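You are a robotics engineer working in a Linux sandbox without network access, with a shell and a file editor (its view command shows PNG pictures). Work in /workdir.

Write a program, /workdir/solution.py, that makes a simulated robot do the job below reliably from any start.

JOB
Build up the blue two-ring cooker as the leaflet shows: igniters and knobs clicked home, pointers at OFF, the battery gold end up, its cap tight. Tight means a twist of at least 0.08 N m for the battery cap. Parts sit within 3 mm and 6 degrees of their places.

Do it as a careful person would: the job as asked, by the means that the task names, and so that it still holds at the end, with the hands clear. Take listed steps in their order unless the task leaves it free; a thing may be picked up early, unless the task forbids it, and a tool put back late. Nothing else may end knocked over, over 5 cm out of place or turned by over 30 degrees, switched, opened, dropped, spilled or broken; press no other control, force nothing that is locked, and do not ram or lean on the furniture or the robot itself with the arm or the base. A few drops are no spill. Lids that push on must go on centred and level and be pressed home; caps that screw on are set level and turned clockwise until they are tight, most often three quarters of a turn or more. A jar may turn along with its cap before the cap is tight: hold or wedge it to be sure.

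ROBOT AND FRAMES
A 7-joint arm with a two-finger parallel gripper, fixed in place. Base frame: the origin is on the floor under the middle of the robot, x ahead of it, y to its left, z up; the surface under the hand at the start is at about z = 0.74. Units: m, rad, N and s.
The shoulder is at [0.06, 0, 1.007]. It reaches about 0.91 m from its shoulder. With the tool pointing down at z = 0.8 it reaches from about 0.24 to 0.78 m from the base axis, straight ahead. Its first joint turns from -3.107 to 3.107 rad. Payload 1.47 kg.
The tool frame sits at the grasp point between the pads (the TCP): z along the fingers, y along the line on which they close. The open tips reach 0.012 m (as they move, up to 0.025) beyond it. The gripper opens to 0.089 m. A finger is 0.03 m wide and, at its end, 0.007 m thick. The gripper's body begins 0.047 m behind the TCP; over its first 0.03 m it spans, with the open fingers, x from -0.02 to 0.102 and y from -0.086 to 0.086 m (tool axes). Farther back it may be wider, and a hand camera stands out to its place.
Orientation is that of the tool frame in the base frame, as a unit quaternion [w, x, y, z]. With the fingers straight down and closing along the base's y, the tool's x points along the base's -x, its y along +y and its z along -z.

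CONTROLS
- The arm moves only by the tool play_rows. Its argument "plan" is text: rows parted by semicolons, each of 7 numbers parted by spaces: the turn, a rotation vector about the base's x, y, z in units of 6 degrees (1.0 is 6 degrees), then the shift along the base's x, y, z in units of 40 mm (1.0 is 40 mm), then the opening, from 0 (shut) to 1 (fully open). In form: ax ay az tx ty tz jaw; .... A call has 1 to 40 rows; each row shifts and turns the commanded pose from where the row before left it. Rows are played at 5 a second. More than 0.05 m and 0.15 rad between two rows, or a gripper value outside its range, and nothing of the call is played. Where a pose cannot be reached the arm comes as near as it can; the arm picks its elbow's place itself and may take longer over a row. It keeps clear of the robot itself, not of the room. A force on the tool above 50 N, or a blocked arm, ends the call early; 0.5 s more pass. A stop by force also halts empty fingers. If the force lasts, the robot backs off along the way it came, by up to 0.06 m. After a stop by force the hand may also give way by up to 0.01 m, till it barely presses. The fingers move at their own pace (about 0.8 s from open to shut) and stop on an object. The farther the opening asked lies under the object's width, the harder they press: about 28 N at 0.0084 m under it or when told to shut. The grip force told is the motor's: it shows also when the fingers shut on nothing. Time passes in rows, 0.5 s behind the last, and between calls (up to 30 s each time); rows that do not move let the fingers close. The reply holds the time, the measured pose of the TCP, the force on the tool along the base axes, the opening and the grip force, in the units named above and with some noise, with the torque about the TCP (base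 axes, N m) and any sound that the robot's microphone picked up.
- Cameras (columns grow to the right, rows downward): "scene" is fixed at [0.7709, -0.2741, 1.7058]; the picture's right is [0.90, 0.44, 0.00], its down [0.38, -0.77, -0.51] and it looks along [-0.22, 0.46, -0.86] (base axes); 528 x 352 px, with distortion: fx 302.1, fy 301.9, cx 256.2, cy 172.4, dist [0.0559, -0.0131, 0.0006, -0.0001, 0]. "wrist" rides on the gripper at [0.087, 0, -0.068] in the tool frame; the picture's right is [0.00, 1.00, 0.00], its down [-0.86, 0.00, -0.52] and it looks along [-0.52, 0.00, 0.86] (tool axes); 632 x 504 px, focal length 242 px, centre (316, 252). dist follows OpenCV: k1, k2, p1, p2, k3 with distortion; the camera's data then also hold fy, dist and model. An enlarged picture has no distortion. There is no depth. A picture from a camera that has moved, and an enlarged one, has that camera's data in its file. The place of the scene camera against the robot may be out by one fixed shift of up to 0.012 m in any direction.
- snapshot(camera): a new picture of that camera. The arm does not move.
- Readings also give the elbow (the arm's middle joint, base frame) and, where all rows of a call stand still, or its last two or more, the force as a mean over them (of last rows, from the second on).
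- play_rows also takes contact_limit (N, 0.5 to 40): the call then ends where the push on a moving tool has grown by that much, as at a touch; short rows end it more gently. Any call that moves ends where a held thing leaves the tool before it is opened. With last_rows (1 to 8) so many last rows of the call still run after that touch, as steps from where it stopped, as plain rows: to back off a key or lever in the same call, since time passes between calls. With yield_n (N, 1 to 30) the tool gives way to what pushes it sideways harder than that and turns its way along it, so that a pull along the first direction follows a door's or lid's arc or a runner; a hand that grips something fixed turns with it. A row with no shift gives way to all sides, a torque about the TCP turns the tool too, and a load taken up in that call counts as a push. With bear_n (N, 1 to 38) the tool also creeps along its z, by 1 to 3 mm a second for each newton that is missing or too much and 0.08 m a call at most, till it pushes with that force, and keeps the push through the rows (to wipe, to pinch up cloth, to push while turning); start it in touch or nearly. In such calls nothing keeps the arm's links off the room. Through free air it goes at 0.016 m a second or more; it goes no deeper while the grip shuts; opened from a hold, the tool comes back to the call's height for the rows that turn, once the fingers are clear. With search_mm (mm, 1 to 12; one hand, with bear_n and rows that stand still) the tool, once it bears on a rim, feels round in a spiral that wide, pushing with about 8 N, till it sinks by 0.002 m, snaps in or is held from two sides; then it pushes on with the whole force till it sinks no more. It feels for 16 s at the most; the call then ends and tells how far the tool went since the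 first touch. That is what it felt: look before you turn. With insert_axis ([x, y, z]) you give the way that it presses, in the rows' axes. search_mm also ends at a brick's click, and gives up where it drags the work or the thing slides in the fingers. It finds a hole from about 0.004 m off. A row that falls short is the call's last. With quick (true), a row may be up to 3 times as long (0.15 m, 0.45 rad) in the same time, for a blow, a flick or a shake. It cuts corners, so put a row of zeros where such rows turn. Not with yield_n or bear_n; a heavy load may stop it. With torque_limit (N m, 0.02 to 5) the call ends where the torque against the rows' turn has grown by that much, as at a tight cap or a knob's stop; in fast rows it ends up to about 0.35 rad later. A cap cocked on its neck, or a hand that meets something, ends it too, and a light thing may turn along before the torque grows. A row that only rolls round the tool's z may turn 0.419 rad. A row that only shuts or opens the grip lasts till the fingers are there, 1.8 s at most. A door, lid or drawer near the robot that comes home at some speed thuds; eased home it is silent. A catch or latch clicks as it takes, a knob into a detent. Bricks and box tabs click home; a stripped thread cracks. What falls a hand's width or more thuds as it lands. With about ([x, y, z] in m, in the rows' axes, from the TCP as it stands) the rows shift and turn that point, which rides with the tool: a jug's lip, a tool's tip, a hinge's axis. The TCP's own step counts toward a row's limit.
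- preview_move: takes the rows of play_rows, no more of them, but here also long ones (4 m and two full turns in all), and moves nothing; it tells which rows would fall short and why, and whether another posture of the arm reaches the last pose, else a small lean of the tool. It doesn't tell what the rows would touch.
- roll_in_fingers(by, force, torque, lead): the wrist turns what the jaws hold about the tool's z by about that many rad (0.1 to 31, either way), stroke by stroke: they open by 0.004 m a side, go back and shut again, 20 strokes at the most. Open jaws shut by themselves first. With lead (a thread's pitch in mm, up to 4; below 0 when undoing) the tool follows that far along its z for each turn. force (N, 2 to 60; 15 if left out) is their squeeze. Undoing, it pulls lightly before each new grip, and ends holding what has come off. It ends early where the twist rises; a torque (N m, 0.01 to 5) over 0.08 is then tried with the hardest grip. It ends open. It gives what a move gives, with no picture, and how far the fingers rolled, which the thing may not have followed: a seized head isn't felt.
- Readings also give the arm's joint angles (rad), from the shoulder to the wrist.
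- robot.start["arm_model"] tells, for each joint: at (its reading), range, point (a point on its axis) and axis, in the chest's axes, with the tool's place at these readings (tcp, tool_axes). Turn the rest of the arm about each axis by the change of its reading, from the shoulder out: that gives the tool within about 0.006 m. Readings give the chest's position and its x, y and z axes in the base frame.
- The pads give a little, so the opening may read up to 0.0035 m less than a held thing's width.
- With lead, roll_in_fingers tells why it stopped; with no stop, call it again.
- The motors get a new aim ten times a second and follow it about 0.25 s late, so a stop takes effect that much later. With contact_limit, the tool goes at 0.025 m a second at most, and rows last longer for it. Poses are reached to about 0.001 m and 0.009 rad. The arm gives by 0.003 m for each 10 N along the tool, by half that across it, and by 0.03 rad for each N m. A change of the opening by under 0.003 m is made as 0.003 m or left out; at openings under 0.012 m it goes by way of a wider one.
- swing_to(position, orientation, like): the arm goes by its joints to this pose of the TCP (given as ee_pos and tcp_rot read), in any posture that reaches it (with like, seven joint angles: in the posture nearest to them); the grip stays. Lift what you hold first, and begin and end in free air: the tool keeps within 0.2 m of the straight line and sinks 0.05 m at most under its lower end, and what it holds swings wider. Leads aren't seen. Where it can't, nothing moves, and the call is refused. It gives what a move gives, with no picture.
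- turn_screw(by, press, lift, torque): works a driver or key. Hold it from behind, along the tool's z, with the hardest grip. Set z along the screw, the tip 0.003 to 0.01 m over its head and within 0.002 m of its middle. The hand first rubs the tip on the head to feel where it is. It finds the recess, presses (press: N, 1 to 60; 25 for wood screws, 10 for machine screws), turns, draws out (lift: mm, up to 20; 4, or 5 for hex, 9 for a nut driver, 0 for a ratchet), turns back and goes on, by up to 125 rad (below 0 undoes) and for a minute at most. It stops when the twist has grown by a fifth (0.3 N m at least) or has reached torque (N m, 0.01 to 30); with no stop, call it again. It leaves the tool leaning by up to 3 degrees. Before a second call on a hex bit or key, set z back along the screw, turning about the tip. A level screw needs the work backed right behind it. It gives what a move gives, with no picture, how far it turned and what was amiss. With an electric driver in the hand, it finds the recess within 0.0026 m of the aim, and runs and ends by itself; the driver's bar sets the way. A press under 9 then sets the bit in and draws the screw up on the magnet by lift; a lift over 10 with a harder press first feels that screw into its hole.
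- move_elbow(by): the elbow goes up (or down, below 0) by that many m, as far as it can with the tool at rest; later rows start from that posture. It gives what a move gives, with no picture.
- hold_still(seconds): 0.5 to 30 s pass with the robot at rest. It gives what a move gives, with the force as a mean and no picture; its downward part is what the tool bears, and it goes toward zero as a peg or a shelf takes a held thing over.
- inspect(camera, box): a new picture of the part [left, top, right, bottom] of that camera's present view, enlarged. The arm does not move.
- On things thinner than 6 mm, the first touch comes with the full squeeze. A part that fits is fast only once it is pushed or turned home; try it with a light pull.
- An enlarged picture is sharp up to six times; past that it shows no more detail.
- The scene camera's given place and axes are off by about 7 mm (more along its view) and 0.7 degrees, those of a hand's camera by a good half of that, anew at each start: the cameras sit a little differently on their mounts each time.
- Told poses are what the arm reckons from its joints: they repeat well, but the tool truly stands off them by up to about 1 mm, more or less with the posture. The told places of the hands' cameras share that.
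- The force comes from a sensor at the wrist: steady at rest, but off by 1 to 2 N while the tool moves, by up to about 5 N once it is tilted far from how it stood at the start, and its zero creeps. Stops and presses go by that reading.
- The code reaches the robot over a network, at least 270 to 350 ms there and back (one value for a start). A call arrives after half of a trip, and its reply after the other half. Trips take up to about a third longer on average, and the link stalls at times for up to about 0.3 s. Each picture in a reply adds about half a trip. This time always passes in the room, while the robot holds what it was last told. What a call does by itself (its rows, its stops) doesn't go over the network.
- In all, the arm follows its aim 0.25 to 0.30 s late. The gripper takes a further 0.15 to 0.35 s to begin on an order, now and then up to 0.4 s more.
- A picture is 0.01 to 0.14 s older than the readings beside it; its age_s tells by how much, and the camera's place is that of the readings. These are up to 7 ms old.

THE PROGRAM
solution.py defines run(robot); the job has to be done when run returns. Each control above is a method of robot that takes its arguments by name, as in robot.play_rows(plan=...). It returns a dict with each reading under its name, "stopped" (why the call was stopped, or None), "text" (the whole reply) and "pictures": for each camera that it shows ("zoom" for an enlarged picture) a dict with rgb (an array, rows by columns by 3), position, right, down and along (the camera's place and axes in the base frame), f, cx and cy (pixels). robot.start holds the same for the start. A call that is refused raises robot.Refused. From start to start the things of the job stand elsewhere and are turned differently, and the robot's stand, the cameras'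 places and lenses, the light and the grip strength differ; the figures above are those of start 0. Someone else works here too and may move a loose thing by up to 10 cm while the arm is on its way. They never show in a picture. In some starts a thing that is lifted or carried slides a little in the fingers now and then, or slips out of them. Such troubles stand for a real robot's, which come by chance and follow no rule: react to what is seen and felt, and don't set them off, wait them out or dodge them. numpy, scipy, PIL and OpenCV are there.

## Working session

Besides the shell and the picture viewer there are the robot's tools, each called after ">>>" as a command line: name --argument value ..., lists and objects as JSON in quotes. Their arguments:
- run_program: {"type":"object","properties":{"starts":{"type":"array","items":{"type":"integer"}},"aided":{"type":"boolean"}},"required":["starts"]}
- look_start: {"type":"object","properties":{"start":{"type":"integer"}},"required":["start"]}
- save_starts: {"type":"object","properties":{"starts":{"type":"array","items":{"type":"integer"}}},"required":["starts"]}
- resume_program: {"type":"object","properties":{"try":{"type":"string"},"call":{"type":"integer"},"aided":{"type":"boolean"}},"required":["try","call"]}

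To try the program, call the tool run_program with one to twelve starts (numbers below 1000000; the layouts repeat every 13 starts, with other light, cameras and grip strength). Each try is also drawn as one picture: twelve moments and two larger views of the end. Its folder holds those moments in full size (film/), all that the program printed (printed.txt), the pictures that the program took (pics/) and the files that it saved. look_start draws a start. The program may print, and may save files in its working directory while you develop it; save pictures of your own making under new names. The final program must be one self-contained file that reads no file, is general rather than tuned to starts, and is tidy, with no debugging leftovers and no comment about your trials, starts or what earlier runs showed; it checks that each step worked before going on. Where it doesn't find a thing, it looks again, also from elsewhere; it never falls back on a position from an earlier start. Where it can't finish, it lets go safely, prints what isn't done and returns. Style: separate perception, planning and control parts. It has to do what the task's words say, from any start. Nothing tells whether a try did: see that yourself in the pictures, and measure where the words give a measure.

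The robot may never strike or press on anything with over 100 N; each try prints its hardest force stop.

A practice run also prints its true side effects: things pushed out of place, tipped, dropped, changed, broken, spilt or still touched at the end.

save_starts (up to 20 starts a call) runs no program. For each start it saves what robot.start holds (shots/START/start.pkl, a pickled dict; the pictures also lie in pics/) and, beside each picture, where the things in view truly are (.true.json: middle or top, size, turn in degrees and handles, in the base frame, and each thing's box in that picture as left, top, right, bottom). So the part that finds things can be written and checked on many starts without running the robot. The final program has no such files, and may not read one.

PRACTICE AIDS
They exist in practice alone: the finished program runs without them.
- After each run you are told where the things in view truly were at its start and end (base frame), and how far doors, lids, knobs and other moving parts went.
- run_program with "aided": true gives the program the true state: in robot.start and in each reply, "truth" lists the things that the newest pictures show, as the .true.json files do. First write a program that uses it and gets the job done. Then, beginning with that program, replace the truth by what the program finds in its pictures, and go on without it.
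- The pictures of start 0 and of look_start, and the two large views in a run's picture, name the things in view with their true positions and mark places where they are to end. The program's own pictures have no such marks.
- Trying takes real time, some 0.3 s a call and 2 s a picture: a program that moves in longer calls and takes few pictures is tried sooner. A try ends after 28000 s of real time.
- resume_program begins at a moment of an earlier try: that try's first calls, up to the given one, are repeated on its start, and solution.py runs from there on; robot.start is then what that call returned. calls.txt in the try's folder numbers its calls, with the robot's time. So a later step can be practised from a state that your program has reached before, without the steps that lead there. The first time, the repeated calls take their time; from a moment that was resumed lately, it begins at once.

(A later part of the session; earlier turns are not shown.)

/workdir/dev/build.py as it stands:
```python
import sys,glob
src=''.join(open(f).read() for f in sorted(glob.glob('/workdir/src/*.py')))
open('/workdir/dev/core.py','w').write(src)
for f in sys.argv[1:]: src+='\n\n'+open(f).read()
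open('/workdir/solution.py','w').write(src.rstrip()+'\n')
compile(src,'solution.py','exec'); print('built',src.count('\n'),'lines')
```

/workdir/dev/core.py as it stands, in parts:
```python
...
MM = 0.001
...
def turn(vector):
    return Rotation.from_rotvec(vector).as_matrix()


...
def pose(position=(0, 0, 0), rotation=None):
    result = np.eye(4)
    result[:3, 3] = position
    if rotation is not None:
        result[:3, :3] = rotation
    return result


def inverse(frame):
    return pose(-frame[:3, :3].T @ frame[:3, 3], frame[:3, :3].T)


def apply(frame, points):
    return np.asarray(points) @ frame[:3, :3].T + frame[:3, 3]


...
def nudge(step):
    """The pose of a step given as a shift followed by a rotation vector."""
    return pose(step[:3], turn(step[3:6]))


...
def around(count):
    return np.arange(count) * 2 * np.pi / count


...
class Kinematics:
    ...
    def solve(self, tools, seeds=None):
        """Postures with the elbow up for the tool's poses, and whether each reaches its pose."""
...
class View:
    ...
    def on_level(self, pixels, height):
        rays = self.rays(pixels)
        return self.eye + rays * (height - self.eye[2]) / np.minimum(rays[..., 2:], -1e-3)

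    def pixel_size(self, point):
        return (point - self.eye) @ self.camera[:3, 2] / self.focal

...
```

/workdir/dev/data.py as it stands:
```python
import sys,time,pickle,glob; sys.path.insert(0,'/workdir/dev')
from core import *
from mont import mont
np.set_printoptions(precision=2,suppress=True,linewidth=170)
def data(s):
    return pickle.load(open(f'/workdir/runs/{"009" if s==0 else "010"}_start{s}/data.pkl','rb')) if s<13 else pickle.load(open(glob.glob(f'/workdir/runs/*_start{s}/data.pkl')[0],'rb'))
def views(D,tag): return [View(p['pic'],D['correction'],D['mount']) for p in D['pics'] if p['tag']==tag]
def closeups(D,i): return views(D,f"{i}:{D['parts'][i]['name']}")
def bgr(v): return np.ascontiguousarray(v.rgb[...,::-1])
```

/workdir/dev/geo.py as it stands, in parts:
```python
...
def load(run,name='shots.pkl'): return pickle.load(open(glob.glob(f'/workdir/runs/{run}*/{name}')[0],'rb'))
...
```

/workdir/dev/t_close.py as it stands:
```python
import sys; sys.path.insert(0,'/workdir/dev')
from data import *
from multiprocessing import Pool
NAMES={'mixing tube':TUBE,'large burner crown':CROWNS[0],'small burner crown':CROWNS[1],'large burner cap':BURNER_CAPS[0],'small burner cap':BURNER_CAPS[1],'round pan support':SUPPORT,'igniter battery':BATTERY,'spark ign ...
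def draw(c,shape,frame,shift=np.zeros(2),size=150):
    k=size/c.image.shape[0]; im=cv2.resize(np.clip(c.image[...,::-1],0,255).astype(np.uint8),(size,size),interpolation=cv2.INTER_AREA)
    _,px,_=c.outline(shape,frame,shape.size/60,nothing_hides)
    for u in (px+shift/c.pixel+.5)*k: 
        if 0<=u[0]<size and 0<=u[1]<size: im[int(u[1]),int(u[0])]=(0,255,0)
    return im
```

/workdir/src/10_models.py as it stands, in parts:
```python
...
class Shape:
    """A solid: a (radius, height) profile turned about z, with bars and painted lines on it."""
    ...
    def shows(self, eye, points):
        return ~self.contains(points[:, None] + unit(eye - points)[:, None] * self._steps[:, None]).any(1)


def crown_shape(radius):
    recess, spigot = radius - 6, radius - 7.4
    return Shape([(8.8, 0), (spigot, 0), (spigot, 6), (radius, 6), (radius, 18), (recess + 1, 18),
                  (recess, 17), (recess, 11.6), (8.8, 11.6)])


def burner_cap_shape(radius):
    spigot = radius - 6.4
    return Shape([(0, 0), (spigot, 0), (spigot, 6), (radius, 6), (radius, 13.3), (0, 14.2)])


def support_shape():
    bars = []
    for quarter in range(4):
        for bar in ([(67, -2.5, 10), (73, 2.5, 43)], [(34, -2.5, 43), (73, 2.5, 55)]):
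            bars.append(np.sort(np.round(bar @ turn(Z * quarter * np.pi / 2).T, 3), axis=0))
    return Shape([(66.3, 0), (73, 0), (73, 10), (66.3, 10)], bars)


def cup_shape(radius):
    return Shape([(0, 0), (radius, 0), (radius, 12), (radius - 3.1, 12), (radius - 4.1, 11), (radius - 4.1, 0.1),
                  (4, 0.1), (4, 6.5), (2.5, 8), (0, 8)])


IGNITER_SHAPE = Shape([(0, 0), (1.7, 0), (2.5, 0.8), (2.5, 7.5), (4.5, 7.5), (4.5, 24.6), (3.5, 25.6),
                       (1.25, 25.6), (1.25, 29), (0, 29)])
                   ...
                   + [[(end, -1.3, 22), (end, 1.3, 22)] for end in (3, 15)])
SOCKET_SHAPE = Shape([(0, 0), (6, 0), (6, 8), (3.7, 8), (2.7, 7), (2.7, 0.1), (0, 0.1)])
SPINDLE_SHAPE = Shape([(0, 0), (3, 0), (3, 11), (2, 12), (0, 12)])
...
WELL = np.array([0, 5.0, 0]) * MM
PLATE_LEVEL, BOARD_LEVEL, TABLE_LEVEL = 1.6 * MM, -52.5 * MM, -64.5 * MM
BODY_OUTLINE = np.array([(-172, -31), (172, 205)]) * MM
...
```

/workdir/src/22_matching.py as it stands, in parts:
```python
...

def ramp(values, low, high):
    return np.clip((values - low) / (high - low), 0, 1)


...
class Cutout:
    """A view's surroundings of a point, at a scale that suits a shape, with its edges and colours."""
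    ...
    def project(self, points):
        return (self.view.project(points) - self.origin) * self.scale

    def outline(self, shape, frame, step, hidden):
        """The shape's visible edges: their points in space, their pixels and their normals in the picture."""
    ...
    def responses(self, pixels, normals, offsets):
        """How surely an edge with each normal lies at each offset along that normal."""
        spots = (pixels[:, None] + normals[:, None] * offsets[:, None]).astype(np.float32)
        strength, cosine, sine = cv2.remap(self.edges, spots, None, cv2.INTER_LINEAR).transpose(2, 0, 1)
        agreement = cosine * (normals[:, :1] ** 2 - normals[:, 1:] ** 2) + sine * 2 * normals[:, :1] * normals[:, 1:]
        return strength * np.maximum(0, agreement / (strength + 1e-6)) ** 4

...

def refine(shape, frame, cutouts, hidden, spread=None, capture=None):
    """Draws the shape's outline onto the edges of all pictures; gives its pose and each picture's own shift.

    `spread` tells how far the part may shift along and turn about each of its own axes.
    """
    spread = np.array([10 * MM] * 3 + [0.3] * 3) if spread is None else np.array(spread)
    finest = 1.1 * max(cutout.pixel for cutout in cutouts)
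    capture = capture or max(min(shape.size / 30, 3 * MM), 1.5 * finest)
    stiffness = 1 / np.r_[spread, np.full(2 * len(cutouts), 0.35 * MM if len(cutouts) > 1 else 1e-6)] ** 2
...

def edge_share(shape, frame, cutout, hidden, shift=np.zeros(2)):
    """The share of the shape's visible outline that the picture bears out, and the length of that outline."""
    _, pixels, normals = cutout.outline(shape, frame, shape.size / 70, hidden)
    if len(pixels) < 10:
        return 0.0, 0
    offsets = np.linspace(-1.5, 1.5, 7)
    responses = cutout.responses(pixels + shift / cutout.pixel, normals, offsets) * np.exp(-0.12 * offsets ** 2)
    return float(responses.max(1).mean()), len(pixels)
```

View /workdir/dev/a.png

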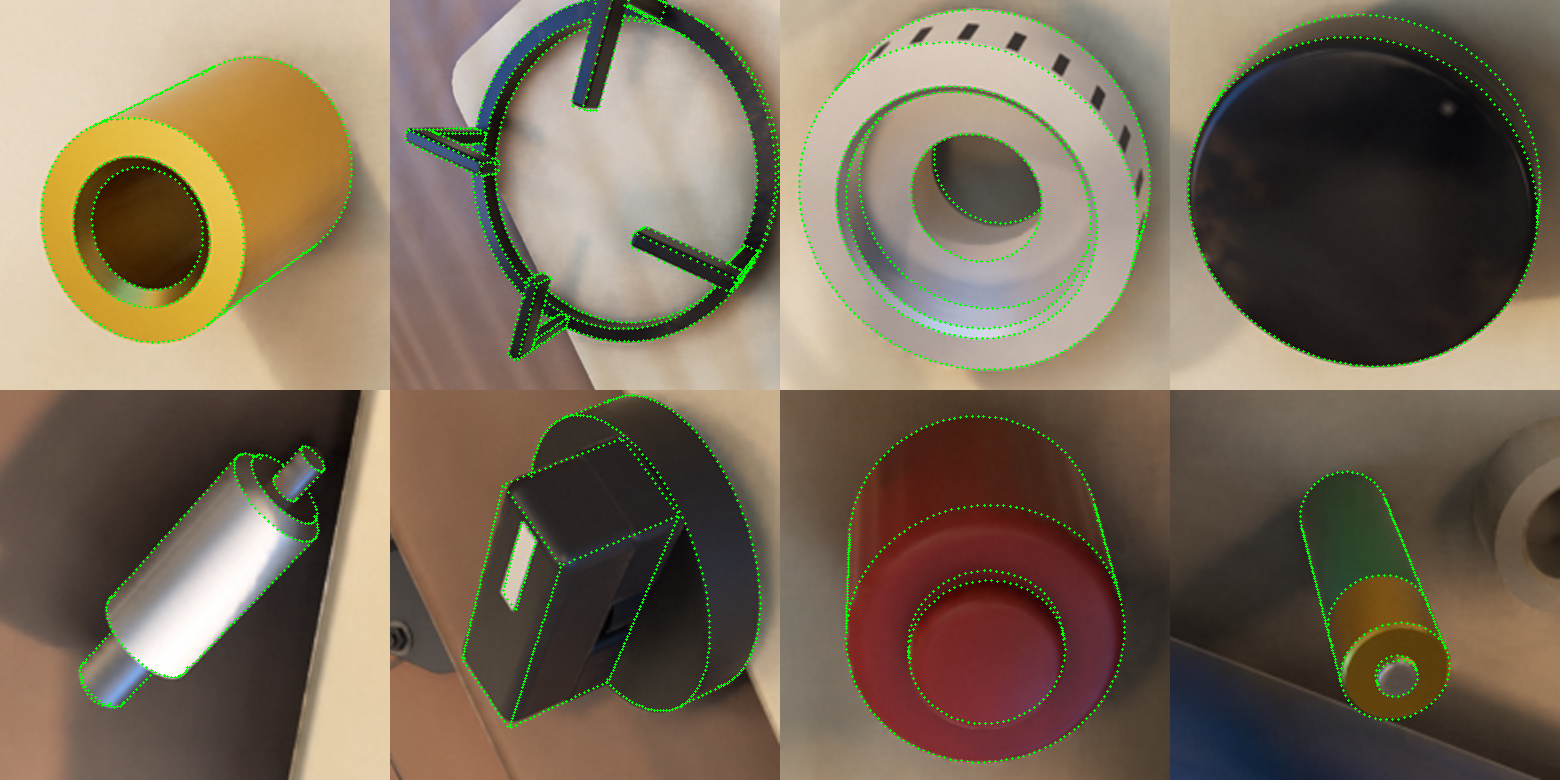

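```bash
cd /workdir; python3 - <<'E'
s=open('/workdir/src/22_matching.py').read()
a=s.index('def refine('); b=s.index('def edge_share(')
s=s[:a]+'''def refine(shape, frame, cutouts, hidden, spread=FREE, capture=None):
    """Draws the shape's outline onto the edges of all pictures; gives its pose and each picture's own shift.

    `spread` tells how far the part may shift along and turn about each of its own axes. Several pictures never
    agree exactly, so each may also shift and grow a little by itself.
    """
    finest = 1.1 * max(cutout.pixel for cutout in cutouts)
    capture = capture or max(min(shape.size / 30, 3 * MM), 1.5 * finest)
    slack = np.array([0.35 * MM, 0.35 * MM, 0.01]) * (1 if len(cutouts) > 1 else 1e-3)
    stiffness = 1 / np.r_[spread, np.tile(slack, len(cutouts))] ** 2
    state = np.zeros(len(stiffness))
    for width in np.r_[np.geomspace(capture, finest, 9), finest, finest]:
        normal, pull = np.diag(stiffness), -stiffness * state
        for index, cutout in enumerate(cutouts):
            points, pixels, normals = cutout.outline(shape, frame, shape.size / 50, hidden)
            if len(points) == 0:
                continue
            own = slice(6 + 3 * index, 9 + 3 * index)
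            slopes = np.zeros((len(points), len(state)))
            for axis in range(3):
                moved = cutout.project(points + 0.1 * MM * frame[:3, axis]) - pixels
                slopes[:, axis] = np.sum(moved * normals, axis=1) * cutout.pixel / (0.1 * MM)
            slopes[:, 3:6] = np.cross(apply(inverse(frame), points) - shape.middle, slopes[:, :3])
            slopes[:, own] = np.c_[normals, np.sum((pixels - pixels.mean(0)) * normals, axis=1) * cutout.pixel]
            pixels = pixels + normals * (slopes[:, own] @ state[own])[:, None] / cutout.pixel
            offsets = np.linspace(-2.5, 2.5, int(7 * width / cutout.pixel) + 2) * width
            weights = cutout.responses(pixels, normals, offsets / cutout.pixel) * np.exp(-0.5 * (offsets / width) ** 2)
            misses = 1.4 * weights @ offsets / (weights.sum(1) + 1e-6)
            trust = 100 * weights.max(1) / len(points) / width ** 2
            normal, pull = normal + slopes.T @ (slopes * trust[:, None]), pull + slopes.T @ (trust * misses)
        step = np.linalg.solve(normal, pull)
        state += step
        frame = frame @ pose(shape.middle) @ nudge(step) @ pose(-shape.middle)
    return frame, state[6:].reshape(-1, 3)[:, :2]


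'''+s[b:]
s=s.replace('''def ramp(''','''FREE = np.array([10 * MM] * 3 + [0.3] * 3)


def ramp(''')
open('/workdir/src/22_matching.py','w').write(s)
E
python3 dev/build.py; cd dev; cat > fitdim.py <<'E'
from t_close import *
R=pickle.load(open('t1.pkl','rb'))
def crown(Rr):
    return lambda p:Shape([(p['hole'],0),(p['sp'],0),(p['sp'],p['z0']),(p['R'],p['z0']),(p['R'],p['H']),(p['ri']+p['c'],p['H']),(p['ri'],p['H']-p['cz']),(p['ri'],p['fl']),(p['hole'],p['fl'])]),dict(hole=8.8,sp=Rr-7.4,z0=6,R=Rr,H=18,ri=Rr-6,c=1,cz=1,fl=11.6)
def cap(Rr):
    return lambda p:Shape([(0,0),(Rr-6.4,0),(Rr-6.4,6),(p['R'],6),(p['R'],p['h']),(p['R']-p['c'],p['H']),(0,14.2)]),dict(R=Rr,h=12.4,c=1,H=13.4)
def sup(p):
    bars=[]
    for q in range(4):
        for bar in ([(p['pi'],-p['w'],p['h']),(p['po'],p['w'],p['a0'])],[(p['ai'],-p['w'],p['a0']),(p['po'],p['w'],p['H'])]): bars.append(np.sort(np.round(bar@turn(Z*q*np.pi/2).T,3),axis=0))
    return Shape([(p['ri'],0),(p['R'],0),(p['R'],p['h']),(p['ri'],p['h'])],bars)
M={'large burner crown':crown(29),'small burner crown':crown(22),'large burner cap':cap(29),'small burner cap':cap(22),
'mixing tube':(lambda p:Shape([(p['ro'],0),(p['R'],0),(p['R'],p['H']),(p['ro'],p['H']),(p['ri'],p['H']-p['c']),(p['ri'],p['c'])]),dict(ro=5.4,R=8,H=22,ri=4.4,c=1)),
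'spark igniter':(lambda p:Shape([(0,0),(p['r0'],0),(p['rs'],p['c']),(p['rs'],p['z']),(p['R'],p['z']),(p['R'],p['h']),(p['r1'],p['H']),(p['w'],p['H']),(p['w'],p['T']),(0,p['T'])]),dict(r0=1.7,rs=2.5,c=.8,z=7.5,R=4.5,h=24.6,r1=3.5,H=25.6,w=1.25,T=29)),
'igniter battery':(lambda p:Shape([(0,0),(p['R'],0),(p['R'],p['g']),(p['R'],p['h']),(p['n'],p['h']+.2),(p['n'],p['H']),(0,p['H'])]),dict(R=7.1,g=35.6,h=48.6,n=2.65,H=50)),
'battery cap':(lambda p:Shape([(12.3,0),(p['R'],0),(p['R'],p['h']),(p['r1'],p['h1']),(p['b'],p['h1']),(p['b'],p['H']),(0,27),(0,22),(11.2,22),(11.2,1)]),dict(R=14.7,h=22.8,r1=13.3,h1=24.3,b=8.2,H=26.5)),
'control knob':(lambda p:Shape([(3.5,0),(p['R'],0),(p['R'],p['h']),(0,p['h']),(0,6),(3.5,6)],[[(-p['L'],-p['w'],p['h']),(p['L'],p['w'],p['H'])]],[[(p['s0'],sd,p['H']+.2),(p['s1'],sd,p['H']+.2)] for sd in (-p['sw'],p['sw'])]+[[(e,-p['sw'],p['H']+.2),(e,p['sw'],p['H']+.2)] for e in (p['s0'],p['s1'])]),dict(R=17,h=7,L=15.7,w=5.3,H=21.8,s0=3,s1=15,sw=1.3)),
'round pan support':(sup,dict(pi=67,po=73,w=2.5,h=10,a0=43,ai=34,H=55,ri=66.3,R=73))}
Shape._surface=lambda s,step:np.zeros((1,3))
def fit(n):
    mk,p=M[n]; p=dict(p); items=[]
    for s in range(13):
        D=data(s)
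        for x in [r for r in R if r['s']==s and r['name']==n and r['sc']>.4][:1 if 'support' in n else 2]:
            sh=mk(p); items.append([x['frame'],[Cutout(v,apply(x['frame'],sh.middle),3*MM,sh) for v in closeups(D,x['i'])],None])
    def score(sh):
        t=0
        for f,C,S in items:
            for c,x in zip(C,S):
                _,px,nm=c.outline(sh,f,sh.size/70,None); t+=c.responses(px+x/c.pixel,nm,np.array([-.7,0,.7])).mean()
        return t/len(items)/3
    for it in range(4):
        sh=mk(p)
        for I in items: I[0],I[2]=refine(sh,I[0],I[1],nothing_hides)
        for key in p:
            st=(.4 if it==0 else .15)*(2 if 'support' in n else 1); ds=np.arange(-2,3)*st; v=[score(mk({**p,key:p[key]+d})) for d in ds]
            j=int(np.argmax(v)); d=ds[j]
            if 0<j<4: d+=st*.5*(v[j-1]-v[j+1])/(v[j-1]-2*v[j]+v[j+1]-1e-12)
            p[key]=round(float(p[key]+d),2)
    print(n,round(score(mk(p)),3),p,flush=True)
if __name__=='__main__': Pool(2).map(fit,list(M)[::-1],1)
E
export OMP_NUM_THREADS=1 OPENBLAS_NUM_THREADS=1; time python3 fitdim.py
```

```text
built 1041 lines
control knob 0.414 {'R': 17.07, 'h': 7.02, 'L': 16.33, 'w': 5.2, 'H': 22.0, 's0': 3.02, 's1': 15.0, 'sw': 1.36}
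battery cap 0.46 {'R': 14.57, 'h': 22.91, 'r1': 13.72, 'h1': 24.11, 'b': 7.92, 'H': 26.53}
igniter battery 0.489 {'R': 6.97, 'g': 35.68, 'h': 48.74, 'n': 2.69, 'H': 50.15}
round pan support 0.472 {'pi': 67.97, 'po': 73.98, 'w': 2.65, 'h': 10.14, 'a0': 43.38, 'ai': 34.78, 'H': 54.04, 'ri': 66.7, 'R': 73.26}
mixing tube 0.601 {'ro': 5.38, 'R': 8.03, 'H': 22.1, 'ri': 4.38, 'c': 1.09}
spark igniter 0.421 {'r0': 1.64, 'rs': 2.52, 'c': 0.73, 'z': 7.47, 'R': 4.55, 'h': 24.71, 'r1': 3.49, 'H': 25.72, 'w': -0.32, 'T': 27.7}
small burner cap 0.519 {'R': 22.08, 'h': 12.26, 'c': 0.66, 'H': 13.46}
large burner cap 0.511 {'R': 29.12, 'h': 12.43, 'c': 0.7, 'H': 13.38}
small burner crown 0.505 {'hole': 8.79, 'sp': 13.71, 'z0': 5.85, 'R': 22.18, 'H': 18.04, 'ri': 16.02, 'c': 1.06, 'cz': 1.06, 'fl': 11.45}
large burner crown 0.49 {'hole': 8.8, 'sp': 20.59, 'z0': 5.96, 'R': 29.22, 'H': 18.05, 'ri': 23.08, 'c': 1.05, 'cz': 1.09, 'fl': 11.44}
real	2m28.971s
user	4m24.680s
sys	0m1.537s
```

```bash
cd /workdir; python3 - <<'E'
s=open('/workdir/src/10_models.py').read()
a=s.index('def crown_shape'); b=s.index('def cup_shape')
s=s[:a]+'''def crown_shape(radius):
    wall, recess, spigot = radius + 0.2, radius - 5.95, radius - 7.4
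    return Shape([(8.8, 0), (spigot, 0), (spigot, 5.9), (wall, 5.9), (wall, 18), (recess + 1.05, 18),
                  (recess, 16.95), (recess, 11.45), (8.8, 11.45)])


def burner_cap_shape(radius):
    wall, spigot = radius + 0.1, radius - 6.4
    return Shape([(0, 0), (spigot, 0), (spigot, 6), (wall, 6), (wall, 12.35), (wall - 0.7, 13.4), (0, 14.2)])


def support_shape():
    bars = [np.sort(np.round(bar @ turn(Z * azimuth).T, 3), axis=0) for azimuth in around(4)
            for bar in ([(68, -2.6, 10.1), (74, 2.6, 43.4)], [(34.8, -2.6, 43.4), (74, 2.6, 54.3)])]
    return Shape([(66.7, 0), (73.25, 0), (73.25, 10.1), (66.7, 10.1)], bars)


'''+s[b:]
a=s.index('IGNITER_SHAPE'); b=s.index('SOCKET_SHAPE =')
s=s[:a]+'''IGNITER_SHAPE = Shape([(0, 0), (1.7, 0), (2.5, 0.8), (2.5, 7.5), (4.55, 7.5), (4.55, 24.7), (3.5, 25.7),
                       (1.25, 25.7), (1.25, 29), (0, 29)])
TUBE_SHAPE = Shape([(5.4, 0), (8.03, 0), (8.03, 22.1), (5.4, 22.1), (4.4, 21), (4.4, 1.1)])
BATTERY_SHAPE = Shape([(0, 0), (7, 0), (7, 35.7), (7, 48.7), (2.7, 48.9), (2.7, 50.1), (0, 50.1)])
BATTERY_CAP_SHAPE = Shape([(12.3, 0), (14.6, 0), (14.6, 22.9), (13.7, 24.1), (7.9, 24.1), (7.9, 26.5), (0, 27),
                           (0, 22), (11.2, 22), (11.2, 1)])
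KNOB_SHAPE = Shape([(3.5, 0), (17.05, 0), (17.05, 7), (0, 7), (0, 6), (3.5, 6)],
                   [[(-16.1, -5.2, 7), (16.1, 5.2, 22)]],
                   [[(3, side, 22.2), (15, side, 22.2)] for side in (-1.35, 1.35)]
                   + [[(end, -1.35, 22.2), (end, 1.35, 22.2)] for end in (3, 15)])
'''+s[b:]
s=s.replace("1.6 * MM, -52.5 * MM, -64.5 * MM","1.6 * MM, -52 * MM, -64 * MM")
open('/workdir/src/10_models.py','w').write(s)
E
python3 dev/build.py; cd dev; cat > t3.py <<'E'
from t_close import *
R=pickle.load(open('t1.pkl','rb'))
def feats(v):
    im=cv2.GaussianBlur(v.rgb,(0,0),.8); px=v.pixel_size(v.on_level(v.size/2,.752))
    small=cv2.resize(im,None,fx=1/8,fy=1/8,interpolation=cv2.INTER_AREA); k=min(int(.12/px/16),40)*2+1
    bg=cv2.resize(cv2.medianBlur(cv2.copyMakeBorder(small,k,k,k,k,cv2.BORDER_REFLECT),k)[k:-k,k:-k],tuple(v.size)).astype(np.float32)
    a=np.log(im.astype(np.float32)+20); b=np.log(bg+20)
    return np.dstack([a[...,0]-a[...,1],a[...,1]-a[...,2],(a-b)[...,0]-(a-b)[...,2],(a-b).mean(2),a.mean(2)])
def one(s):
    D=data(s); out={}; good=[]
    for x in [r for r in R if r['s']==s and r['sc']>.4]:
        k=NAMES[x['name']]; C=[Cutout(v,apply(x['frame'],k.shape.middle),3*MM,k.shape) for v in closeups(D,x['i'])]
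        g,_=refine(k.shape,x['frame'],C,nothing_hides); good.append((x['name'],g,x['i']))
    rng=np.random.default_rng(s)
    for v in views(D,'survey'):
        F=feats(v)
        def at(P):
            u=np.round(v.project(P[v.shows(P)])).astype(int); return F[u[:,1],u[:,0]]
        for n,g,_ in good:
            k=NAMES[n]
            for col,P in k.patches:
                P=P[k.shape.shows(apply(inverse(g),v.eye),P)]
                out.setdefault(col+':'+n,[]).append(at(apply(g,P)))
        for name,lo,hi,z in(('board',(-.42,-.09),(.42,.21),BOARD_LEVEL),('table',(-.5,-.14),(.5,.28),TABLE_LEVEL)):
            Q=np.c_[rng.uniform(lo,hi,(3000,2)),np.full(3000,z)]; Q=Q[(abs(Q[:,0])>.2)|(Q[:,1]<-.06)]
            if name=='table': Q=Q[(abs(Q[:,0])>.436)|(Q[:,1]<-.103)|(Q[:,1]>.23)]
            Q=apply(D['cooker'],Q)
            for t in D['parts']: Q=Q[np.linalg.norm(Q[:,:2]-t['centre'][:2],axis=1)>t['size'][0]*.6+.03]
            out.setdefault(name,[]).append(at(Q))
    return {k:np.vstack(v) for k,v in out.items()},[(s,n,g,i,(apply(inverse(D['cooker'])@g,NAMES[n].shape.cloud))[:,2].min()*1000) for n,g,i in good]
if __name__=='__main__':
    O=Pool(2).map(one,range(13)); G=sum([o[1] for o in O],[]); pickle.dump(G,open('gt.pkl','wb'))
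    for n in NAMES: z=np.array([g[4] for g in G if g[1]==n]); z=np.where(z<-58,z+12,z); print(n,z.mean().round(2),z.std().round(2))
    print('r-g | g-b | rel r-b | rel light | light')
    for k in sorted(O[1][0]):
        A=np.vstack([o[0][k] for o in O if k in o[0]]); q=(1,50,99) if ':' not in k else (10,50,90)
        print(f'{k:26s}',' | '.join(' '.join(f'{x:5.2f}' for x in np.percentile(A[:,j],q)) for j in range(5)))
E
export OMP_NUM_THREADS=1 OPENBLAS_NUM_THREADS=1; time python3 t3.py
```

```text
built 1040 lines
mixing tube -52.16 0.39
large burner crown -52.06 0.22
small burner crown -52.25 0.55
large burner cap -52.05 0.38
small burner cap -52.0 0.31
round pan support -51.75 0.3
igniter battery -51.91 0.27
spark igniter -52.18 0.24
control knob -52.4 0.33
battery cap -52.05 0.38
r-g | g-b | rel r-b | rel light | light
board                       0.00  0.08  0.22 | -0.01  0.10  0.28 | -0.15 -0.01  0.17 | -0.13  0.03  0.39 |  4.70  5.27  5.58
brass:igniter battery       0.10  0.25  0.35 |  0.20  0.59  0.96 |  0.08  0.56  1.05 | -0.36 -0.09  0.47 |  4.31  4.63  5.25
brass:mixing tube           0.12  0.26  0.36 |  0.22  0.56  0.86 |  0.16  0.56  0.96 | -0.74 -0.40  0.02 |  4.20  4.65  5.09
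dark:control knob           0.02  0.07  0.12 | -0.07  0.00  0.07 | -0.39 -0.28 -0.14 | -1.08 -0.63 -0.39 |  3.78  4.19  4.54
dark:large burner cap       0.00  0.08  0.14 | -0.14  0.02  0.10 | -0.51 -0.23 -0.08 | -1.26 -1.00 -0.42 |  3.73  4.08  4.69
dark:round pan support     -0.02  0.08  0.14 | -0.13  0.00  0.09 | -0.38 -0.20 -0.01 | -1.29 -0.93 -0.43 |  3.65  4.07  4.63
dark:small burner cap      -0.11  0.07  0.15 | -0.26 -0.02  0.07 | -0.46 -0.10  0.06 | -1.44 -1.15 -0.58 |  3.81  4.16  4.78
green:igniter battery      -0.40 -0.02  0.15 |  0.19  0.28  0.37 | -0.44 -0.04  0.21 | -0.57 -0.28  0.06 |  4.13  4.49  4.87
pale:large burner crown     0.04  0.08  0.12 |  0.01  0.05  0.09 | -0.27 -0.17 -0.08 | -0.06  0.20  0.43 |  4.81  5.11  5.50
pale:small burner crown    -0.04  0.02  0.07 | -0.11 -0.00  0.04 | -0.33 -0.12 -0.06 | -0.01  0.15  0.36 |  5.17  5.34  5.55
pale:spark igniter         -0.01  0.06  0.15 | -0.05  0.01  0.13 | -0.37 -0.21 -0.03 | -0.30  0.15  0.49 |  4.70  5.24  5.50
red:battery cap             0.28  0.64  0.95 |  0.00  0.11  0.18 |  0.07  0.37  0.66 | -0.63 -0.23  0.05 |  4.09  4.51  4.85
stripe:control knob         0.00  0.04  0.06 | -0.03  0.00  0.04 | -0.39 -0.31 -0.21 |  0.25  0.50  0.63 |  5.03  5.38  5.51
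table                       0.09  0.22  0.32 | -0.07  0.14  0.25 | -0.15  0.00  0.20 | -0.40  0.01  0.32 |  4.31  4.83  5.31
real	0m15.852s
user	0m27.765s
sys	0m0.616s
```

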